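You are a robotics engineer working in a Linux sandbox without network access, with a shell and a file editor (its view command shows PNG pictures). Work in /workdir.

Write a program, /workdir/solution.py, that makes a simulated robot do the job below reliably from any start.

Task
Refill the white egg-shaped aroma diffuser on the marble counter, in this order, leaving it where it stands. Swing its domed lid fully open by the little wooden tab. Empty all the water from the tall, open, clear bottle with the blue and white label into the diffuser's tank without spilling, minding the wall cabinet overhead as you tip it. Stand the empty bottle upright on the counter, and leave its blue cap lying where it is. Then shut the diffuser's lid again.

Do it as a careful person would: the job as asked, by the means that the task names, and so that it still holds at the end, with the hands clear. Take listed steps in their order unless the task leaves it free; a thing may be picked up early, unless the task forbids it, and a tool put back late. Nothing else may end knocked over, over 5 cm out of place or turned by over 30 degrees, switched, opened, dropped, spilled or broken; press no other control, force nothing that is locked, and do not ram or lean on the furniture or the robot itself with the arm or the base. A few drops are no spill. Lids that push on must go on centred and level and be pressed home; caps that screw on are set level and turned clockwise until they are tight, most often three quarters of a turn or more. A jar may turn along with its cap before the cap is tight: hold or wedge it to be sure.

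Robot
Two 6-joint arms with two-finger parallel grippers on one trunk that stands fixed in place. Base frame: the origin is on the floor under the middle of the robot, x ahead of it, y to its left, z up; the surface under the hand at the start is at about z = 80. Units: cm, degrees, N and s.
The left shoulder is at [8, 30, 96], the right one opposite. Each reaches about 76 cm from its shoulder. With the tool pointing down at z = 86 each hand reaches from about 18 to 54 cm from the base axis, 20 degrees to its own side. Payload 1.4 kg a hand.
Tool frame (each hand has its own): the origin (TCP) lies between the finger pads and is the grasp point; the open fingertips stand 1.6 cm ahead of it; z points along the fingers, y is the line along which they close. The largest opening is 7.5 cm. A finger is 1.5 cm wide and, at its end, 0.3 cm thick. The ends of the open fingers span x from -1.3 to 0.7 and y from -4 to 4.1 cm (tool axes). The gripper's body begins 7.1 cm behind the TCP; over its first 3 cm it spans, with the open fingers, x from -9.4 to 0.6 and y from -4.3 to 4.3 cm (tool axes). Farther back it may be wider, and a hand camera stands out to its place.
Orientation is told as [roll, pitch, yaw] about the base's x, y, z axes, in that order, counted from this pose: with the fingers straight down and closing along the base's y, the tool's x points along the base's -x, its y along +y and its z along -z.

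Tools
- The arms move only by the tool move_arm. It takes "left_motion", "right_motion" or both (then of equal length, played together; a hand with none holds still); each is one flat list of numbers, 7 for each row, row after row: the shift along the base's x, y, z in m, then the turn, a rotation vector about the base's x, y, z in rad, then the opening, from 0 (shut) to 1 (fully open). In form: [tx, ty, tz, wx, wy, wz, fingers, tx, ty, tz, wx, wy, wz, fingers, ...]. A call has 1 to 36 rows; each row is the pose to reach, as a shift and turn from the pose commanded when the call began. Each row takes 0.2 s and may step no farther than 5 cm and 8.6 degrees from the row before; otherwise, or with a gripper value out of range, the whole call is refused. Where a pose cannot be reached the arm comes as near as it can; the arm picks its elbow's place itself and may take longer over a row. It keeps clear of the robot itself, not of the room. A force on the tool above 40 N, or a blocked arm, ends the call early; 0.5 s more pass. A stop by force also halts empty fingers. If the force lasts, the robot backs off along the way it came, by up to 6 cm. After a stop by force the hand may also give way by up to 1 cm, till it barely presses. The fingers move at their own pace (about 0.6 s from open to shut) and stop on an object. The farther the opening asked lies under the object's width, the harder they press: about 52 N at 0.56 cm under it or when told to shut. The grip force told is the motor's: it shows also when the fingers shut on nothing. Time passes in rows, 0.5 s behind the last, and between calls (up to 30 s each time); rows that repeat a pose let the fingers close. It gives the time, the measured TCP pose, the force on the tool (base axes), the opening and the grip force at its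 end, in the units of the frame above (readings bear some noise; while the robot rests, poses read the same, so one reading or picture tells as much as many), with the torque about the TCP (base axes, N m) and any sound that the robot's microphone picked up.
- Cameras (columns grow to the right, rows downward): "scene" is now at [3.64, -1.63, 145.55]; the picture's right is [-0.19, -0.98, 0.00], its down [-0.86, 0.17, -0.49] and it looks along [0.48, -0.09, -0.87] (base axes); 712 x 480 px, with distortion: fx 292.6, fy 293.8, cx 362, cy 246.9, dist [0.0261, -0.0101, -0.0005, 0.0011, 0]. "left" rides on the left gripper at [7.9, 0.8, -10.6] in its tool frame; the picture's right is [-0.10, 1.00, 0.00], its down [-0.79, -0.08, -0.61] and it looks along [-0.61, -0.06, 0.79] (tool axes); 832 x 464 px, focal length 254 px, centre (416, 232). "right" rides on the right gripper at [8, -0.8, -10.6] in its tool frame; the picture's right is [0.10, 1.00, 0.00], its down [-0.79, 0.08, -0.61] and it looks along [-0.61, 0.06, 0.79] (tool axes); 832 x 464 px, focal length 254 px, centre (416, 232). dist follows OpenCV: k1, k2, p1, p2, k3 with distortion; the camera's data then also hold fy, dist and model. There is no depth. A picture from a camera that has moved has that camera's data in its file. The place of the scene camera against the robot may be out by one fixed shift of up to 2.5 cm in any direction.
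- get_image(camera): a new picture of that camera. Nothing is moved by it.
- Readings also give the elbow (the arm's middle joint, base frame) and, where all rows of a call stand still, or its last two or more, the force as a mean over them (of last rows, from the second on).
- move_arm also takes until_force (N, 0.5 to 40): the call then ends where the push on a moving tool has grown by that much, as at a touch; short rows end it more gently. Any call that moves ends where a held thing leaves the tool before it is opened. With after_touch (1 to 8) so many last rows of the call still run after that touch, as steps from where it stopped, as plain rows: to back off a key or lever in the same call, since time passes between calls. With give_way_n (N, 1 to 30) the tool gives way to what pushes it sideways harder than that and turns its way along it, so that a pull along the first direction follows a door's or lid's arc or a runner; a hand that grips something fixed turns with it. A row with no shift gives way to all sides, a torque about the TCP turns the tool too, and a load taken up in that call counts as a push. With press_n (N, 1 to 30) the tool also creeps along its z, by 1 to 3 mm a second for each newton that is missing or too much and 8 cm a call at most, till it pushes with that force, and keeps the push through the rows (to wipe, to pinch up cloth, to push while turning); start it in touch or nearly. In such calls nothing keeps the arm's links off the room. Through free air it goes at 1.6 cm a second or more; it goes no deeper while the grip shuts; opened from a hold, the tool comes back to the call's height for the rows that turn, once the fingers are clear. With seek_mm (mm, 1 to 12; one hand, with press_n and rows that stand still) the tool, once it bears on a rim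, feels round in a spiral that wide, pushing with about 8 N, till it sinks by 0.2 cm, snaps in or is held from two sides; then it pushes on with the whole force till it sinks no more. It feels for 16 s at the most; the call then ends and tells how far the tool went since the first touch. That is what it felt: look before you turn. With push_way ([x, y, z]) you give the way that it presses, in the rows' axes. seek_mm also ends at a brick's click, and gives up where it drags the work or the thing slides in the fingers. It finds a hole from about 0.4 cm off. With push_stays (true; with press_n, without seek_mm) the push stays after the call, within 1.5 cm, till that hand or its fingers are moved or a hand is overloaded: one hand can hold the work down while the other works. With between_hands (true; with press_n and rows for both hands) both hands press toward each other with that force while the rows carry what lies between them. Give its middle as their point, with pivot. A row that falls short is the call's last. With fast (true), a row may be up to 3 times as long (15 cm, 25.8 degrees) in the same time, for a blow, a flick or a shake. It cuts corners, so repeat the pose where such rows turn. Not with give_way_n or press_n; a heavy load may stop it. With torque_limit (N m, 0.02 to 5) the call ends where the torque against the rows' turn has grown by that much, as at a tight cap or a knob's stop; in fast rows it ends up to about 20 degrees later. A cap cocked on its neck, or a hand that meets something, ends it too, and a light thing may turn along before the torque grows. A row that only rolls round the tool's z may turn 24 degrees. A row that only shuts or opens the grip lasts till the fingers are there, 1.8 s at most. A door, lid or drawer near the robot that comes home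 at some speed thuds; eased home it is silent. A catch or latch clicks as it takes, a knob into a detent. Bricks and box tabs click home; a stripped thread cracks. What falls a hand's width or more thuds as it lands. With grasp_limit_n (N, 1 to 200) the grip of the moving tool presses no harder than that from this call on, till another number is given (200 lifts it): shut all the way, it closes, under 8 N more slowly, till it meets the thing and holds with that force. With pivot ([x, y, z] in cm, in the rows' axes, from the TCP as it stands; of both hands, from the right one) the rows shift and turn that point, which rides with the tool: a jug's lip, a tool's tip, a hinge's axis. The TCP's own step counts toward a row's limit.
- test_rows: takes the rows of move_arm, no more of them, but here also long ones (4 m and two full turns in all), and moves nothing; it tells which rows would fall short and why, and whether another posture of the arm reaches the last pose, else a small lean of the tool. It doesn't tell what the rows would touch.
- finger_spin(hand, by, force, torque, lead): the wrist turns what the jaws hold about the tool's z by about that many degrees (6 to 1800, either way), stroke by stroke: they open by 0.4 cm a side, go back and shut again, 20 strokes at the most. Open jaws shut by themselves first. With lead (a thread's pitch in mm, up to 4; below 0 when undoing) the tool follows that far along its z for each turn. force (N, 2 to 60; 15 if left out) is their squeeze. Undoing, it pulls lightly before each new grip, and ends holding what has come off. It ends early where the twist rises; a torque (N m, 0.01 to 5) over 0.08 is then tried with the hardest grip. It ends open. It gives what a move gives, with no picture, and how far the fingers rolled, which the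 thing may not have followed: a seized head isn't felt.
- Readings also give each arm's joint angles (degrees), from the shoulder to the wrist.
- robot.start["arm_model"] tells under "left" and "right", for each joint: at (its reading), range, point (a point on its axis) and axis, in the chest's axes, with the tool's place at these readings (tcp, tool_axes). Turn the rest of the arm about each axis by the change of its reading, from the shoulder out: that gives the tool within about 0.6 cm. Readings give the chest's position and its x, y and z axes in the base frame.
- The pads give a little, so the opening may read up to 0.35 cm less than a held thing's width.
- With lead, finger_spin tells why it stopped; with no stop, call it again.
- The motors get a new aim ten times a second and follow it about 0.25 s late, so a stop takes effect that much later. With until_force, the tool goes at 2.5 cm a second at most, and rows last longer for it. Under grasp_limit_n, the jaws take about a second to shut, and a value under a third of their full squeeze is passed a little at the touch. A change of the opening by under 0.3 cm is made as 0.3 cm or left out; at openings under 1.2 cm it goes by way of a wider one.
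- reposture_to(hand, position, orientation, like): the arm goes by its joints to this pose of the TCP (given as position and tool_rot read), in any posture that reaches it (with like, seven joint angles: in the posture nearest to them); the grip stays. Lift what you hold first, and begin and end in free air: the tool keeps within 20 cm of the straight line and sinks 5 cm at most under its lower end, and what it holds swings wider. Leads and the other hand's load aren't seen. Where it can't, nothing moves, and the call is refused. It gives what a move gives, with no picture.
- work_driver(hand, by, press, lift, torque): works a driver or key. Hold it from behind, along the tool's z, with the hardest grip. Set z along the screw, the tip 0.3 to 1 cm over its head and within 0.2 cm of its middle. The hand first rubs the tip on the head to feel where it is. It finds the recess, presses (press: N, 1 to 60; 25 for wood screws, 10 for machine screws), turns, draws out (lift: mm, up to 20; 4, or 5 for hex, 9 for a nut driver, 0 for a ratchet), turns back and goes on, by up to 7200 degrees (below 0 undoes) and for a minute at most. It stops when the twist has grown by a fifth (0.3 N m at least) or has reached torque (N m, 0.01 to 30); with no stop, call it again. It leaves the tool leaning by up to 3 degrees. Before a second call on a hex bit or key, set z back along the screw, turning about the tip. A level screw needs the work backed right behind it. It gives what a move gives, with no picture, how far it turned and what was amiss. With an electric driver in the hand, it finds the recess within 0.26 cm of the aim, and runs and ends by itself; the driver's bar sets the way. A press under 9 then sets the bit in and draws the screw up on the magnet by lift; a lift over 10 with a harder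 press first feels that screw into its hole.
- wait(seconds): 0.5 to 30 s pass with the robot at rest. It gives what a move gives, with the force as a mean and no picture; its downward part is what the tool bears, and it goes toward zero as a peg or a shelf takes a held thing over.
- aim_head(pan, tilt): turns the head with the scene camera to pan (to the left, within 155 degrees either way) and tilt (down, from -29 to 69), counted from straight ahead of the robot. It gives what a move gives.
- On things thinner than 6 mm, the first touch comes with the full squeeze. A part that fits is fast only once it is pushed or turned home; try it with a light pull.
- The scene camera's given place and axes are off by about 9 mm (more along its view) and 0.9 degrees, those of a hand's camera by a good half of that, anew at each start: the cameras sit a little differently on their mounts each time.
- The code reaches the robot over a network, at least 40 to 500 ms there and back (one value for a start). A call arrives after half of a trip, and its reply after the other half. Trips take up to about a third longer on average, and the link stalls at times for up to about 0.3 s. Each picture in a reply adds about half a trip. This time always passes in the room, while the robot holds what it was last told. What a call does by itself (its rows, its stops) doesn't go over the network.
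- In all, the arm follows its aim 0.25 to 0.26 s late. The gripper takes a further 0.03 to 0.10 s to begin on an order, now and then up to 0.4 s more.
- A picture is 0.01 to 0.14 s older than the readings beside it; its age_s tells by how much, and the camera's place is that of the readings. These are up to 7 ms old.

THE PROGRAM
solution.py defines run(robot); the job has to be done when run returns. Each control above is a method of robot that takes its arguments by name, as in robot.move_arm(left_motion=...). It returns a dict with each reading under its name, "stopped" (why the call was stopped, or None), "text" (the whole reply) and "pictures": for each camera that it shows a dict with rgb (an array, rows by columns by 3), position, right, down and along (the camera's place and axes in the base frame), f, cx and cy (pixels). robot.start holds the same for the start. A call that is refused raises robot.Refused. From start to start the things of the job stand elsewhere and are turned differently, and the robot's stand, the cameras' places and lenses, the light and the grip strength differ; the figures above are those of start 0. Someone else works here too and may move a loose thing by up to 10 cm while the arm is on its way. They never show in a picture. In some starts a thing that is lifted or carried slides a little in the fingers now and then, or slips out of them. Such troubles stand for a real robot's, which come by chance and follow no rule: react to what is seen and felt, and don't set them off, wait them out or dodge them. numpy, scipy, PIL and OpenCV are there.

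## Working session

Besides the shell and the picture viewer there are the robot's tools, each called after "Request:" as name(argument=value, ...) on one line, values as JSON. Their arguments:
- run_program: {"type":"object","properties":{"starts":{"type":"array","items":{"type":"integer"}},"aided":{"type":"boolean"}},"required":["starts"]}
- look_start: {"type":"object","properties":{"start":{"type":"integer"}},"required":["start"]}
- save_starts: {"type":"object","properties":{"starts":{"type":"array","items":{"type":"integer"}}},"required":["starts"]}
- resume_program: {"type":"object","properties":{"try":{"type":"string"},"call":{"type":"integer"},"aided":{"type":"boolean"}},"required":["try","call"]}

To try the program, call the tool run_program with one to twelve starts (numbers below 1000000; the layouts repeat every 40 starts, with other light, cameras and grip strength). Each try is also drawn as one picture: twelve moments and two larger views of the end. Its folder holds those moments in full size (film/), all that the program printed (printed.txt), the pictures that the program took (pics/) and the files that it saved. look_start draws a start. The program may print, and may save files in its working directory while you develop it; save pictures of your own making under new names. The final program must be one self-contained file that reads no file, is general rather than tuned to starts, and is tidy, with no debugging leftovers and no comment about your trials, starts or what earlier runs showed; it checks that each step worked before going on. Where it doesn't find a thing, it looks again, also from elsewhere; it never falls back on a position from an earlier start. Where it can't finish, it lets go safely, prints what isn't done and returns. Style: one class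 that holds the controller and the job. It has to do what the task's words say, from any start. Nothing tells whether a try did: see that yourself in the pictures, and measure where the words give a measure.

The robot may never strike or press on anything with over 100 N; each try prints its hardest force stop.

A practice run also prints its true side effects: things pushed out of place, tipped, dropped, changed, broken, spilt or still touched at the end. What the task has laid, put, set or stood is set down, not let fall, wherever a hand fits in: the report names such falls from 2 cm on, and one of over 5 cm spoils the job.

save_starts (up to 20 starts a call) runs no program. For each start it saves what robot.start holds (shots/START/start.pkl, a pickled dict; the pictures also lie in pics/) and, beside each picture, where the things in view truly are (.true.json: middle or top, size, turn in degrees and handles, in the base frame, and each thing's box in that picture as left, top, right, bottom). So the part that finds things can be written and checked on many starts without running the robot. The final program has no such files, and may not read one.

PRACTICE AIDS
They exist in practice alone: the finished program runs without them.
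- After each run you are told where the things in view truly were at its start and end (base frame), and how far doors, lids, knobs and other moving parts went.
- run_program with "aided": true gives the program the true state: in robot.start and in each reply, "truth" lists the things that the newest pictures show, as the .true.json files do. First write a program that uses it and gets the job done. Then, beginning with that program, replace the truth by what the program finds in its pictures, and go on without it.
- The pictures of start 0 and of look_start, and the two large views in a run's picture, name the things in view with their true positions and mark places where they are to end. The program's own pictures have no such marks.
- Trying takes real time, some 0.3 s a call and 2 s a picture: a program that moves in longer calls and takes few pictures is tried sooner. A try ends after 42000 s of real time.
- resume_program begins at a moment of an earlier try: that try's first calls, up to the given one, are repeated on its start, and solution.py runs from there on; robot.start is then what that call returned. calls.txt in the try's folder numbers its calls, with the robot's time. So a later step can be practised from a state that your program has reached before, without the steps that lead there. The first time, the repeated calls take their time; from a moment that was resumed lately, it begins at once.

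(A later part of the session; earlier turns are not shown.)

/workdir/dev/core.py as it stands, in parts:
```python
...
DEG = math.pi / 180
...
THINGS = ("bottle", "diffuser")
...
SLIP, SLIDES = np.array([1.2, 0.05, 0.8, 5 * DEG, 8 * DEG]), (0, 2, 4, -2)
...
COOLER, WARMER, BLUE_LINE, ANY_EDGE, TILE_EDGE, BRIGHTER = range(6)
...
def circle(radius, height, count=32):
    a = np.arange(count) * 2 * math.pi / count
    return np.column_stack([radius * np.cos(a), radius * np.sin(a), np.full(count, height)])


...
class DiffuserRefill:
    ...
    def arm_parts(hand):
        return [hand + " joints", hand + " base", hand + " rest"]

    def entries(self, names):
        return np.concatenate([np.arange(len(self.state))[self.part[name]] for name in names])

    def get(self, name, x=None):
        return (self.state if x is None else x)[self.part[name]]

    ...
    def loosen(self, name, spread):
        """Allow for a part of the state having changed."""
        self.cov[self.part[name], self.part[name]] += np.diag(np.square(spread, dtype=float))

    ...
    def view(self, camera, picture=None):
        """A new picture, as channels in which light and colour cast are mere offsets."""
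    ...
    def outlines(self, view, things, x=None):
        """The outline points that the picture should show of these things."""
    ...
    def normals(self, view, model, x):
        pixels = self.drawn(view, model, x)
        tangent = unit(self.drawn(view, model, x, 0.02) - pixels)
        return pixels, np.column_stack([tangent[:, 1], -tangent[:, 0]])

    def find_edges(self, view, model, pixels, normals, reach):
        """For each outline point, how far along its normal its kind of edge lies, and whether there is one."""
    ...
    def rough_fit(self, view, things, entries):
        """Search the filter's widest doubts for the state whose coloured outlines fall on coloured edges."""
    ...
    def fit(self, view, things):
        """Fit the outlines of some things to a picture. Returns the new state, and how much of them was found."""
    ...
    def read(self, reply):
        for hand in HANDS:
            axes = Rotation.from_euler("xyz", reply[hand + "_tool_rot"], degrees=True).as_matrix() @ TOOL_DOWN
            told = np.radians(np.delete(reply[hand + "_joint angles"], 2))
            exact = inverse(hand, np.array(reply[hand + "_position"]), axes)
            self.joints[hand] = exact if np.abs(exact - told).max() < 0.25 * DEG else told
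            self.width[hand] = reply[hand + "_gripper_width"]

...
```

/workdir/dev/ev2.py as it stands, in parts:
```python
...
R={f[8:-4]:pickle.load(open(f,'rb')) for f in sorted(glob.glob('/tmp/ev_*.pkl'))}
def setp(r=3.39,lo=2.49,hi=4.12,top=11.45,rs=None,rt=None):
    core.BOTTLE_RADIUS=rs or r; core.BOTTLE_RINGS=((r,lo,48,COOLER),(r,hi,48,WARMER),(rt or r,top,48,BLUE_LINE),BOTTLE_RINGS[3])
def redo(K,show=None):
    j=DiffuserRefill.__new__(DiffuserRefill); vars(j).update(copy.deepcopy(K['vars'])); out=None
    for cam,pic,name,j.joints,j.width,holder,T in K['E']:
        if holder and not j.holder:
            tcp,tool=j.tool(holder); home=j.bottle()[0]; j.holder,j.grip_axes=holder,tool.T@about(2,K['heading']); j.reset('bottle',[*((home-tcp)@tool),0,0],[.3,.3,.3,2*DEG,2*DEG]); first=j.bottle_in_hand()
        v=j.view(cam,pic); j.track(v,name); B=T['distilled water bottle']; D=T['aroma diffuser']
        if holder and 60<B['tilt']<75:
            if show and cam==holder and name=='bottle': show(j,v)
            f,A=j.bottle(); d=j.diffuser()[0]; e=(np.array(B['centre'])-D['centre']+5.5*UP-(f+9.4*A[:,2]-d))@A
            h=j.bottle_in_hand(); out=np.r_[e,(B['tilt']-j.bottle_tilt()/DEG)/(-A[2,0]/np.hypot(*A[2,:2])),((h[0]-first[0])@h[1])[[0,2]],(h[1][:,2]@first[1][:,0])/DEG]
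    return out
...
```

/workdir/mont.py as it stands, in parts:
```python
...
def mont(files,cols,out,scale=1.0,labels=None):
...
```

```bash
cd /workdir/dev && export OMP_NUM_THREADS=1 OPENBLAS_NUM_THREADS=1; (python ev2.py "r=3.5" "rs=3.5" "top=11.6" & python ev2.py "r=3.5,rs=3.39" "lo=2.35,hi=3.98" "rt=3.5" ; wait)
cat > ev3.py <<'E'
from ev2 import *
ims=[]
def show(j,v):
    m=j.outlines(v,('bottle','fingers')); px,n=j.normals(v,m,j.state); sh,ok=j.find_edges(v,m,px,n,4); sc=3
    im=cv2.resize(np.ascontiguousarray(v.picture['rgb'][...,::-1]),None,fx=sc,fy=sc,interpolation=cv2.INTER_CUBIC)
    for u,k,s,g in zip(px,n,sh,ok):
        p=tuple(((u+.5)*sc-.5).round().astype(int).tolist()); cv2.circle(im,p,2,(0,255,0) if g else (0,0,255),-1)
        if g: cv2.line(im,p,tuple(((u+8*s*k+.5)*sc-.5).round().astype(int).tolist()),(0,0,255),1)
    ims.append(im[:1150,800:1750])
eval('setp(%s)'%sys.argv[1])
for n in sys.argv[2:]: redo(R[n],show)
mont(ims,3,'../v/a.png',.6,sys.argv[2:])
E
python ev3.py "" 034_start131 034_start126 029_start82
```

```text
r=3.5,rs=3.39 g 0 6 [ 0.05  0.07 -0.09 -1.38 -0.2   0.07  1.09] [0.35 0.13 0.07 1.03 0.21 0.04 1.27]
r=3.5,rs=3.39 g 1 9 [ 0.61 -0.03 -0.03  0.39 -0.33  0.02 -0.73] [0.15 0.14 0.15 0.59 0.28 0.17 1.23]
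r=3.5 g 0 6 [ 0.2  -0.04 -0.05 -1.49 -0.46  0.03  1.25] [0.29 0.26 0.06 1.18 0.21 0.05 1.18]
r=3.5 g 1 9 [ 0.54 -0.07  0.03 -0.18 -0.45 -0.01  0.12] [0.11 0.22 0.12 0.54 0.28 0.16 0.73]
rs=3.5 g 0 6 [ 0.33  0.17  0.03 -2.55 -0.57 -0.04  2.16] [0.23 0.26 0.05 0.91 0.2  0.02 0.88]
rs=3.5 g 1 9 [ 0.6  -0.03 -0.07  0.18 -0.12 -0.01 -0.53] [0.29 0.13 0.17 1.29 0.48 0.26 1.31]
lo=2.35,hi=3.98 g 0 6 [-0.03 -0.06 -0.18 -2.37 -0.35  0.06  1.98] [0.27 0.03 0.02 1.04 0.26 0.08 1.47]
lo=2.35,hi=3.98 g 1 9 [ 0.69 -0.09 -0.12 -0.13 -0.42  0.03 -0.16] [0.14 0.15 0.15 0.61 0.31 0.15 1.2 ]
top=11.6 g 0 6 [ 0.21  0.05 -0.08 -1.47 -0.51  0.09  1.24] [0.43 0.12 0.06 1.42 0.3  0.08 1.56]
top=11.6 g 1 9 [ 0.56 -0.02 -0.03 -0.08 -0.4   0.01 -0.09] [0.26 0.17 0.18 0.63 0.43 0.22 1.17]
rt=3.5 g 0 6 [ 0.42  0.04 -0.09 -0.86 -0.43  0.09  0.41] [0.31 0.23 0.06 0.51 0.31 0.02 0.64]
rt=3.5 g 1 9 [ 0.68 -0.11 -0.01  0.   -0.46  0.03 -0.17] [0.13 0.13 0.16 0.57 0.37 0.19 1.17]
```

View /workdir/v/a.png

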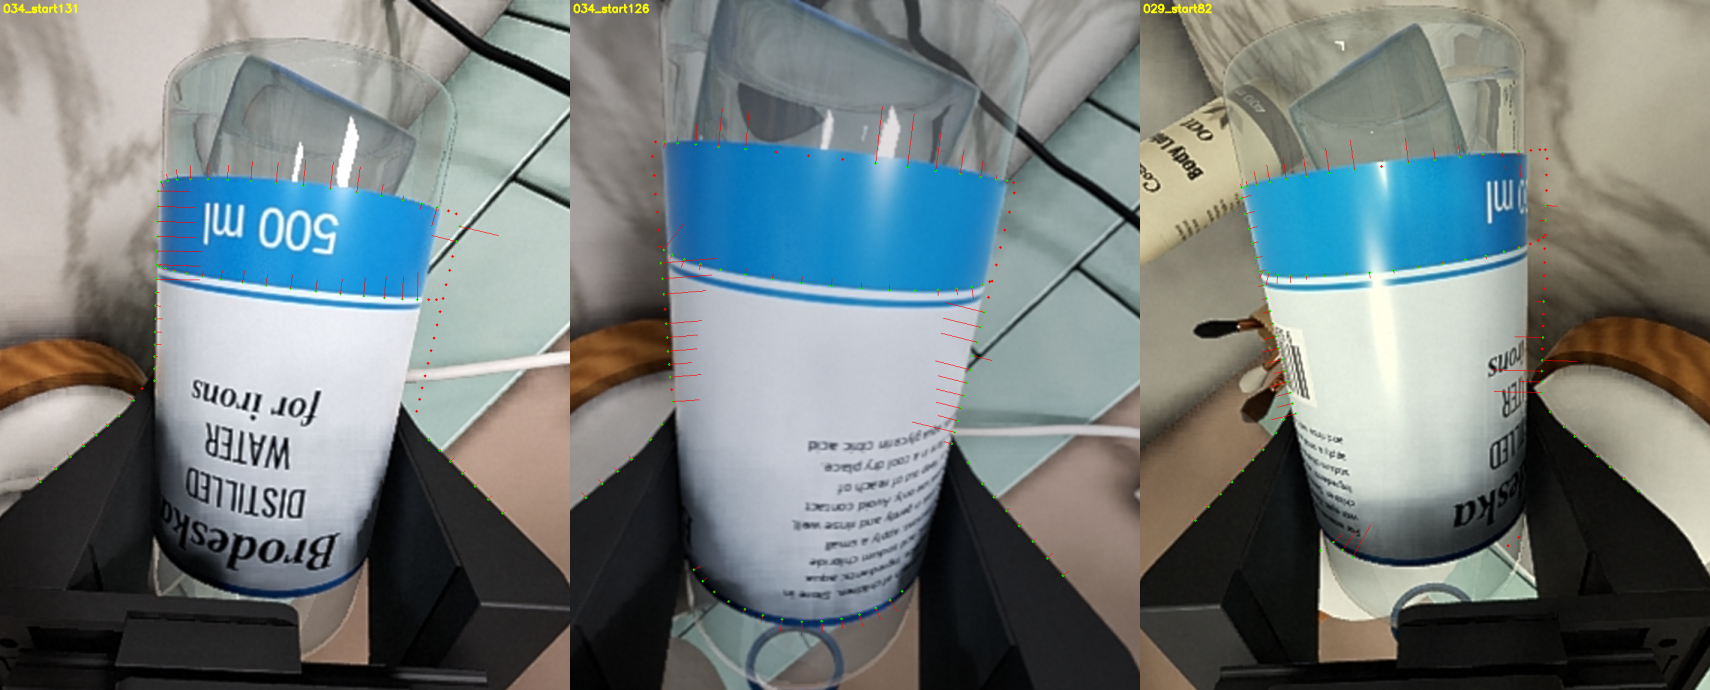

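```bash
cd /workdir/dev && export OMP_NUM_THREADS=1 OPENBLAS_NUM_THREADS=1; python - <<'E'
s=open('ev2.py').read()
s=s.replace("        v=j.view(cam,pic); j.track","        if cam==holder and name=='bottle': j.loosen('bottle',.2*SLIP)\n        v=j.view(cam,pic); pre and pre(j,v,name); j.track").replace("show=None)","show=None,pre=None)")
open('ev2.py','w').write(s)
E
cat > ev4.py <<'E'
from ev2 import *
import ev2
def res(j,v,x,reach=12):
    m=j.outlines(v,('bottle',),x); px,n=j.normals(v,m,x); sh,ok=j.find_edges(v,m,px,n,reach); o=[]
    for k in (m.kind==COOLER,m.kind==WARMER,(m.kind==BLUE_LINE)&(m.point[:,2]<12),(m.kind==BLUE_LINE)&(m.point[:,2]>12),(m.kind==ANY_EDGE)&(n[:,0]<0),(m.kind==ANY_EDGE)&(n[:,0]>0)):
        o.append('%5.1f(%2d)'%(np.median(sh[k&ok]) if (k&ok).any() else 0,(k&ok).sum()))
    return ' '.join(o)
def pre(j,v,name):
    if j.holder==v.camera and name=='bottle' and not hasattr(j,'did'):
        j.did=1; h=j.holder; ent=j.entries(j.arm_parts(h)+[h+' mount','bottle','diffuser','wall','lid'])
        for t,x in (('prior',j.state),('rough',j.rough_fit(v,THINGS+('wall','fingers'),ent)),('fit  ',j.fit(v,THINGS+('wall',)).state)):
            print(n[4:].ljust(9),t,((j.get('bottle',x)[:3]-j.get('bottle')[:3])@j.grip_axes).round(1),(j.get('bottle',x)[3:]/DEG).round(1),res(j,v,x))
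for n in sys.argv[1:]: redo(R[n],None,pre)
E
python ev4.py 034_start131 034_start126 029_start82 029_start81 029_start90 029_start96 029_start85
```

```text
start131  prior [0. 0. 0.] [0. 0.]   0.6(17)   4.2(17)   0.0( 0)   0.0( 0)   2.7(14)   1.5(15)
start131  rough [-0.1  0.   0.1] [1.  0.3]  -2.0(16)   1.4(17)   0.0( 0)   0.0( 0)   1.4(14)   0.3(15)
start131  fit   [-0.5 -0.   0.1] [ 0.3 -0.1]  -0.3(16)   0.3(17)   0.0( 0)   0.0( 0)  -1.0(15)  -0.9(15)
start126  prior [0. 0. 0.] [0. 0.]   1.5(16)   6.0(16)  -0.8(13)   0.0( 0)   5.9(17)   0.1(18)
start126  rough [-0.1 -0.1  0. ] [-0.4  1.1]  -1.3(16)   3.0(16)  -0.0(14)   0.0( 0)   5.0(18)   0.4(18)
start126  fit   [-0.5 -0.  -0. ] [-0.4  3. ]  -2.5(14)   0.3(16)   0.1(13)   0.0( 0)   5.6(17)  -1.9(17)
start82   prior [0. 0. 0.] [0. 0.]   2.3(17)   5.5(18)  -0.6( 9)   0.0( 0)  -2.0(17)  -3.1(18)
start82   rough [-0.  -0.   0.1] [0.3 0.8]  -2.2(17)   1.9(18)  -0.1( 8)   0.0( 0)  -2.9(19)  -2.0(18)
start82   fit   [-0.2  0.   0.1] [0.3 2.1]  -3.6(17)   0.2(17)  -0.0( 8)   0.0( 0)  -2.7(17)  -3.3(18)
start81   prior [0. 0. 0.] [0. 0.]   1.4(17)   5.3(16)   0.0( 0)   0.0( 0)  -2.9(14)  -1.7(14)
start81   rough [0.1 0.1 0.1] [-0.  -0.8]  -2.6(17)   2.3(16)   0.0( 0)   0.0( 0)  -1.4(14)  -3.2(14)
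start81   fit   [-0.6  0.2  0.1] [0.  0.1]  -0.3(16)   0.1(14)   0.0( 0)   0.0( 0)  -0.9(14)  -7.0( 8)
start90   prior [0. 0. 0.] [0. 0.]   0.2(18)   5.1(18)  -0.6( 7)   0.0( 0)   1.5(16)  -3.7(18)
start90   rough [-0.1 -0.   0. ] [-0.   1.4]  -2.2(18)   2.7(18)   0.7( 7)   0.0( 0)   1.4(16)  -2.8(18)
start90   fit   [-0.1 -0.1  0.1] [0.  1.8]  -5.2(18)   0.0(18)  -0.3( 8)   0.0( 0)   0.9(17)  -1.6(18)
start96   prior [0. 0. 0.] [0. 0.]  -1.9(17)   2.0(15)   0.0( 0)   0.0( 0)  -1.4(12)   2.1(11)
start96   rough [-0.   0.1  0. ] [-0.4 -0.7]  -1.5(17)   1.8(16)   0.0( 0)   0.0( 0)  -2.2(11)  -2.9(14)
start96   fit   [-0.4 -0.1  0.1] [-0.7 -0.2]  -0.0(14)   0.2(14)   0.0( 0)   0.0( 0)   4.0( 9)  -0.7(14)
start85   prior [0. 0. 0.] [0. 0.]   1.2(18)   4.8(18)  -0.7( 7)   0.0( 0)  -4.1(17)  -1.8(18)
start85   rough [0.  0.1 0.1] [-0.1 -0.7]  -1.9(18)   2.0(18)  -5.1( 5)   0.0( 0)  -2.7(17)  -1.6(17)
start85   fit   [-0.4 -0.  -0. ] [-0.8  3.3]  -1.9(17)   0.2(18)  -0.1( 7)   0.0( 0)  -4.4(16)  -1.6(17)
```

```bash
cd /workdir/dev && export OMP_NUM_THREADS=1 OPENBLAS_NUM_THREADS=1; sed -i 's/^for n in sys.argv\[1:\]/eval("setp(%s)"%sys.argv[1])\nfor n in sys.argv[2:]/; s/reach=12/reach=5/' ev4.py; (python ev2.py "hi=3.95" "hi=3.95,lo=2.45" "hi=4.12" & python ev4.py "hi=3.95" 034_start131 034_start126 029_start82 029_start81 029_start90 029_start96 029_start85 | grep fit; python ev2.py "hi=3.95,r=3.33" "hi=3.92,lo=2.45,r=3.35" ; wait)
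```

```text
start131  fit   [-0.9 -0.2  0.3] [ 0.5 -2.8]  -0.2(13)   1.7(14)   0.0( 0)   0.0( 0)  -0.0( 6)   0.1(13)
start126  fit   [0.2 0.1 0.1] [-0.1 -0.9]   0.0(17)  -1.6( 5)   0.2(13)   0.0( 0)  -0.4(15)  -0.1(17)
start82   fit   [-0.9  0.5  0.3] [-0.1 -3.1]  -0.5(14)   1.9(14)   0.0( 0)   0.0( 0)  -0.6(18)   4.1( 5)
start81   fit   [-1.1 -0.3  0.3] [-0.  -0.1]  -1.1(12)   0.3(12)   0.0( 0)   0.0( 0)   1.0( 6)  -1.4( 7)
start90   fit   [ 0.1 -0.1  0.3] [0.1 1.2]   0.1( 1)   0.0(18)  -0.2( 6)   0.0( 0)   0.4(15)   0.5(17)
start96   fit   [-1.1 -0.1  0.4] [-0.4 -1.5]  -0.2(12)   0.2(12)   0.0( 0)   0.0( 0)   2.0( 3)   0.4(11)
start85   fit   [-0.8 -0.4  0.2] [-1.1 -0.5]  -0.1(16)   2.7( 8)   0.0( 0)   0.0( 0)   1.8( 4)  -0.6(18)
hi=3.95 g 0 6 [ 0.55 -0.06 -0.29 -1.57 -0.77  0.22  0.89] [0.87 0.41 0.14 1.   0.9  0.11 0.54]
hi=3.95 g 1 9 [ 1.42  0.15 -0.16  0.1  -1.03  0.15 -0.48] [0.58 0.29 0.13 1.15 0.76 0.19 1.22]
hi=3.95,r=3.33 g 0 6 [ 0.7   0.25 -0.19 -1.17 -0.77  0.18  0.8 ] [0.85 0.32 0.14 1.09 0.84 0.12 0.72]
hi=3.95,r=3.33 g 1 9 [ 1.7   0.21 -0.19  0.42 -1.18  0.17 -0.72] [0.22 0.27 0.25 1.63 0.36 0.22 2.14]
hi=3.95,lo=2.45 g 0 6 [ 0.77  0.13 -0.22 -1.44 -0.95  0.16  0.97] [0.75 0.46 0.12 0.93 0.72 0.08 0.69]
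hi=3.95,lo=2.45 g 1 9 [ 1.48  0.25 -0.24  0.71 -1.04  0.18 -1.06] [0.22 0.19 0.21 1.71 0.37 0.2  2.01]
hi=3.92,lo=2.45,r=3.35 g 0 6 [ 0.73 -0.05 -0.22 -0.46 -0.75  0.16  0.19] [0.82 0.35 0.09 1.04 0.74 0.1  0.7 ]
hi=3.92,lo=2.45,r=3.35 g 1 9 [ 1.69  0.11 -0.28  1.07 -1.25  0.23 -1.33] [0.2  0.24 0.21 1.11 0.21 0.17 1.7 ]
hi=4.12 g 0 6 [ 0.08  0.04  0.04 -2.91 -0.47 -0.03  2.41] [0.21 0.14 0.11 1.36 0.19 0.07 0.71]
hi=4.12 g 1 9 [ 0.7  -0.14 -0.01  0.15 -0.49  0.02 -0.24] [0.14 0.12 0.17 0.64 0.2  0.15 1.07]
```

```bash
cd /workdir && wc -l src/*.py && grep -n "BAND_HIGH\|BAND_LOW" src/*.py
```

```text
  317 src/00_head.py
  605 src/10_vision.py
  100 src/20_motion.py
  277 src/30_plan.py
  323 src/40_job.py
 1622 total
src/00_head.py:87:BAND_LOW, BAND_HIGH, LABEL_TOP, NECK_RING = 2.49, 4.12, 11.45, 17.31
src/00_head.py:129:BOTTLE_RINGS = ((BOTTLE_RADIUS, BAND_LOW, 48, COOLER), (BOTTLE_RADIUS, BAND_HIGH, 48, WARMER),
src/10_vision.py:215:            label = np.vstack([circle(BOTTLE_RADIUS, BAND_LOW, 48), circle(BOTTLE_RADIUS, LABEL_TOP, 48)])
src/10_vision.py:431:            band = ring(view.warmth, BOTTLE_RADIUS, (BAND_LOW + BAND_HIGH) / 2)
```

```bash
cd /workdir && cat dev/ev2.py && ls /tmp/ev_*.pkl
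```

```text
"redo the recorded looks with other bottle constants; errors of the held bottle in its own frame"
from off import *
import core,glob,copy
R={f[8:-4]:pickle.load(open(f,'rb')) for f in sorted(glob.glob('/tmp/ev_*.pkl'))}
def setp(r=3.39,lo=2.49,hi=4.12,top=11.45,rs=None,rt=None):
    core.BOTTLE_RADIUS=rs or r; core.BOTTLE_RINGS=((r,lo,48,COOLER),(r,hi,48,WARMER),(rt or r,top,48,BLUE_LINE),BOTTLE_RINGS[3])
def redo(K,show=None,pre=None):
    j=DiffuserRefill.__new__(DiffuserRefill); vars(j).update(copy.deepcopy(K['vars'])); out=None
    for cam,pic,name,j.joints,j.width,holder,T in K['E']:
        if holder and not j.holder:
            tcp,tool=j.tool(holder); home=j.bottle()[0]; j.holder,j.grip_axes=holder,tool.T@about(2,K['heading']); j.reset('bottle',[*((home-tcp)@tool),0,0],[.3,.3,.3,2*DEG,2*DEG]); first=j.bottle_in_hand()
        if cam==holder and name=='bottle': j.loosen('bottle',.2*SLIP)
        v=j.view(cam,pic); pre and pre(j,v,name); j.track(v,name); B=T['distilled water bottle']; D=T['aroma diffuser']
        if holder and 60<B['tilt']<75:
            if show and cam==holder and name=='bottle': show(j,v)
            f,A=j.bottle(); d=j.diffuser()[0]; e=(np.array(B['centre'])-D['centre']+5.5*UP-(f+9.4*A[:,2]-d))@A
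            h=j.bottle_in_hand(); out=np.r_[e,(B['tilt']-j.bottle_tilt()/DEG)/(-A[2,0]/np.hypot(*A[2,:2])),((h[0]-first[0])@h[1])[[0,2]],(h[1][:,2]@first[1][:,0])/DEG]
    return out
if __name__=='__main__':
  for p in sys.argv[1:]:
    eval('setp(%s)'%p); O={n:(K['held'][0][0]<8,redo(K)) for n,K in R.items()}
    if not p:
        for n,o in O.items(): print(n,*o)
    for g in (0,1):
        X=np.array([o for k,o in O.values() if k==g and o is not None]); print(p,'g',g,len(X),X.mean(0),X.std(0),flush=True)
/tmp/ev_029_start104.pkl
/tmp/ev_029_start105.pkl
/tmp/ev_029_start108.pkl
/tmp/ev_029_start113.pkl
/tmp/ev_029_start81.pkl
/tmp/ev_029_start82.pkl
/tmp/ev_029_start85.pkl
/tmp/ev_029_start87.pkl
/tmp/ev_029_start90.pkl
/tmp/ev_029_start91.pkl
/tmp/ev_029_start94.pkl
/tmp/ev_029_start96.pkl
/tmp/ev_034_start121.pkl
/tmp/ev_034_start126.pkl
/tmp/ev_034_start131.pkl
```

```bash
cd /workdir/dev && export OMP_NUM_THREADS=1 && (python ev2.py "hi=4.12" "hi=4.28" "hi=4.4" > /tmp/a.txt 2>&1 & python ev2.py "hi=4.3,lo=2.6" "hi=4.2,lo=2.4" "hi=4.2" > /tmp/b.txt 2>&1; wait; cat /tmp/a.txt /tmp/b.txt)
```

```text
hi=4.12 g 0 6 [ 0.08  0.04  0.04 -2.91 -0.47 -0.03  2.41] [0.21 0.14 0.11 1.36 0.19 0.07 0.71]
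hi=4.12 g 1 9 [ 0.7  -0.14 -0.01  0.15 -0.49  0.02 -0.24] [0.14 0.12 0.17 0.64 0.2  0.15 1.07]
hi=4.28 g 0 6 [-0.02 -0.   -0.03  0.2   0.1   0.04 -0.41] [0.09 0.05 0.12 0.5  0.03 0.05 0.29]
hi=4.28 g 1 9 [ 0.01 -0.03  0.06 -0.02  0.18 -0.05 -0.36] [0.13 0.03 0.07 0.52 0.16 0.18 1.07]
hi=4.4 g 0 6 [-0.    0.01 -0.07  2.22  0.45  0.06 -2.61] [0.1  0.07 0.12 0.69 0.12 0.06 0.37]
hi=4.4 g 1 9 [-0.39  0.01  0.01  0.05  0.63 -0.13 -0.56] [0.16 0.11 0.18 0.58 0.29 0.2  1.11]
hi=4.3,lo=2.6 g 0 6 [ 0.1  -0.02  0.11 -1.37 -0.08 -0.03  0.93] [0.11 0.08 0.1  0.69 0.04 0.05 0.29]
hi=4.3,lo=2.6 g 1 9 [ 0.34 -0.07  0.13 -0.09 -0.04 -0.05 -0.16] [0.14 0.07 0.12 0.61 0.15 0.18 0.91]
hi=4.2,lo=2.4 g 0 6 [-0.06 -0.01 -0.1  -0.14  0.07  0.03 -0.21] [0.09 0.06 0.11 0.48 0.03 0.05 0.3 ]
hi=4.2,lo=2.4 g 1 9 [-0.01 -0.03 -0.02  0.03  0.15 -0.05 -0.45] [0.12 0.03 0.07 0.53 0.16 0.19 1.04]
hi=4.2 g 0 6 [-0.01 -0.02  0.02 -1.52 -0.07 -0.03  1.24] [0.1  0.04 0.11 0.35 0.07 0.05 0.32]
hi=4.2 g 1 9 [ 0.29 -0.03  0.03 -0.19 -0.06 -0.04 -0.23] [0.14 0.07 0.11 0.5  0.13 0.19 0.89]
```

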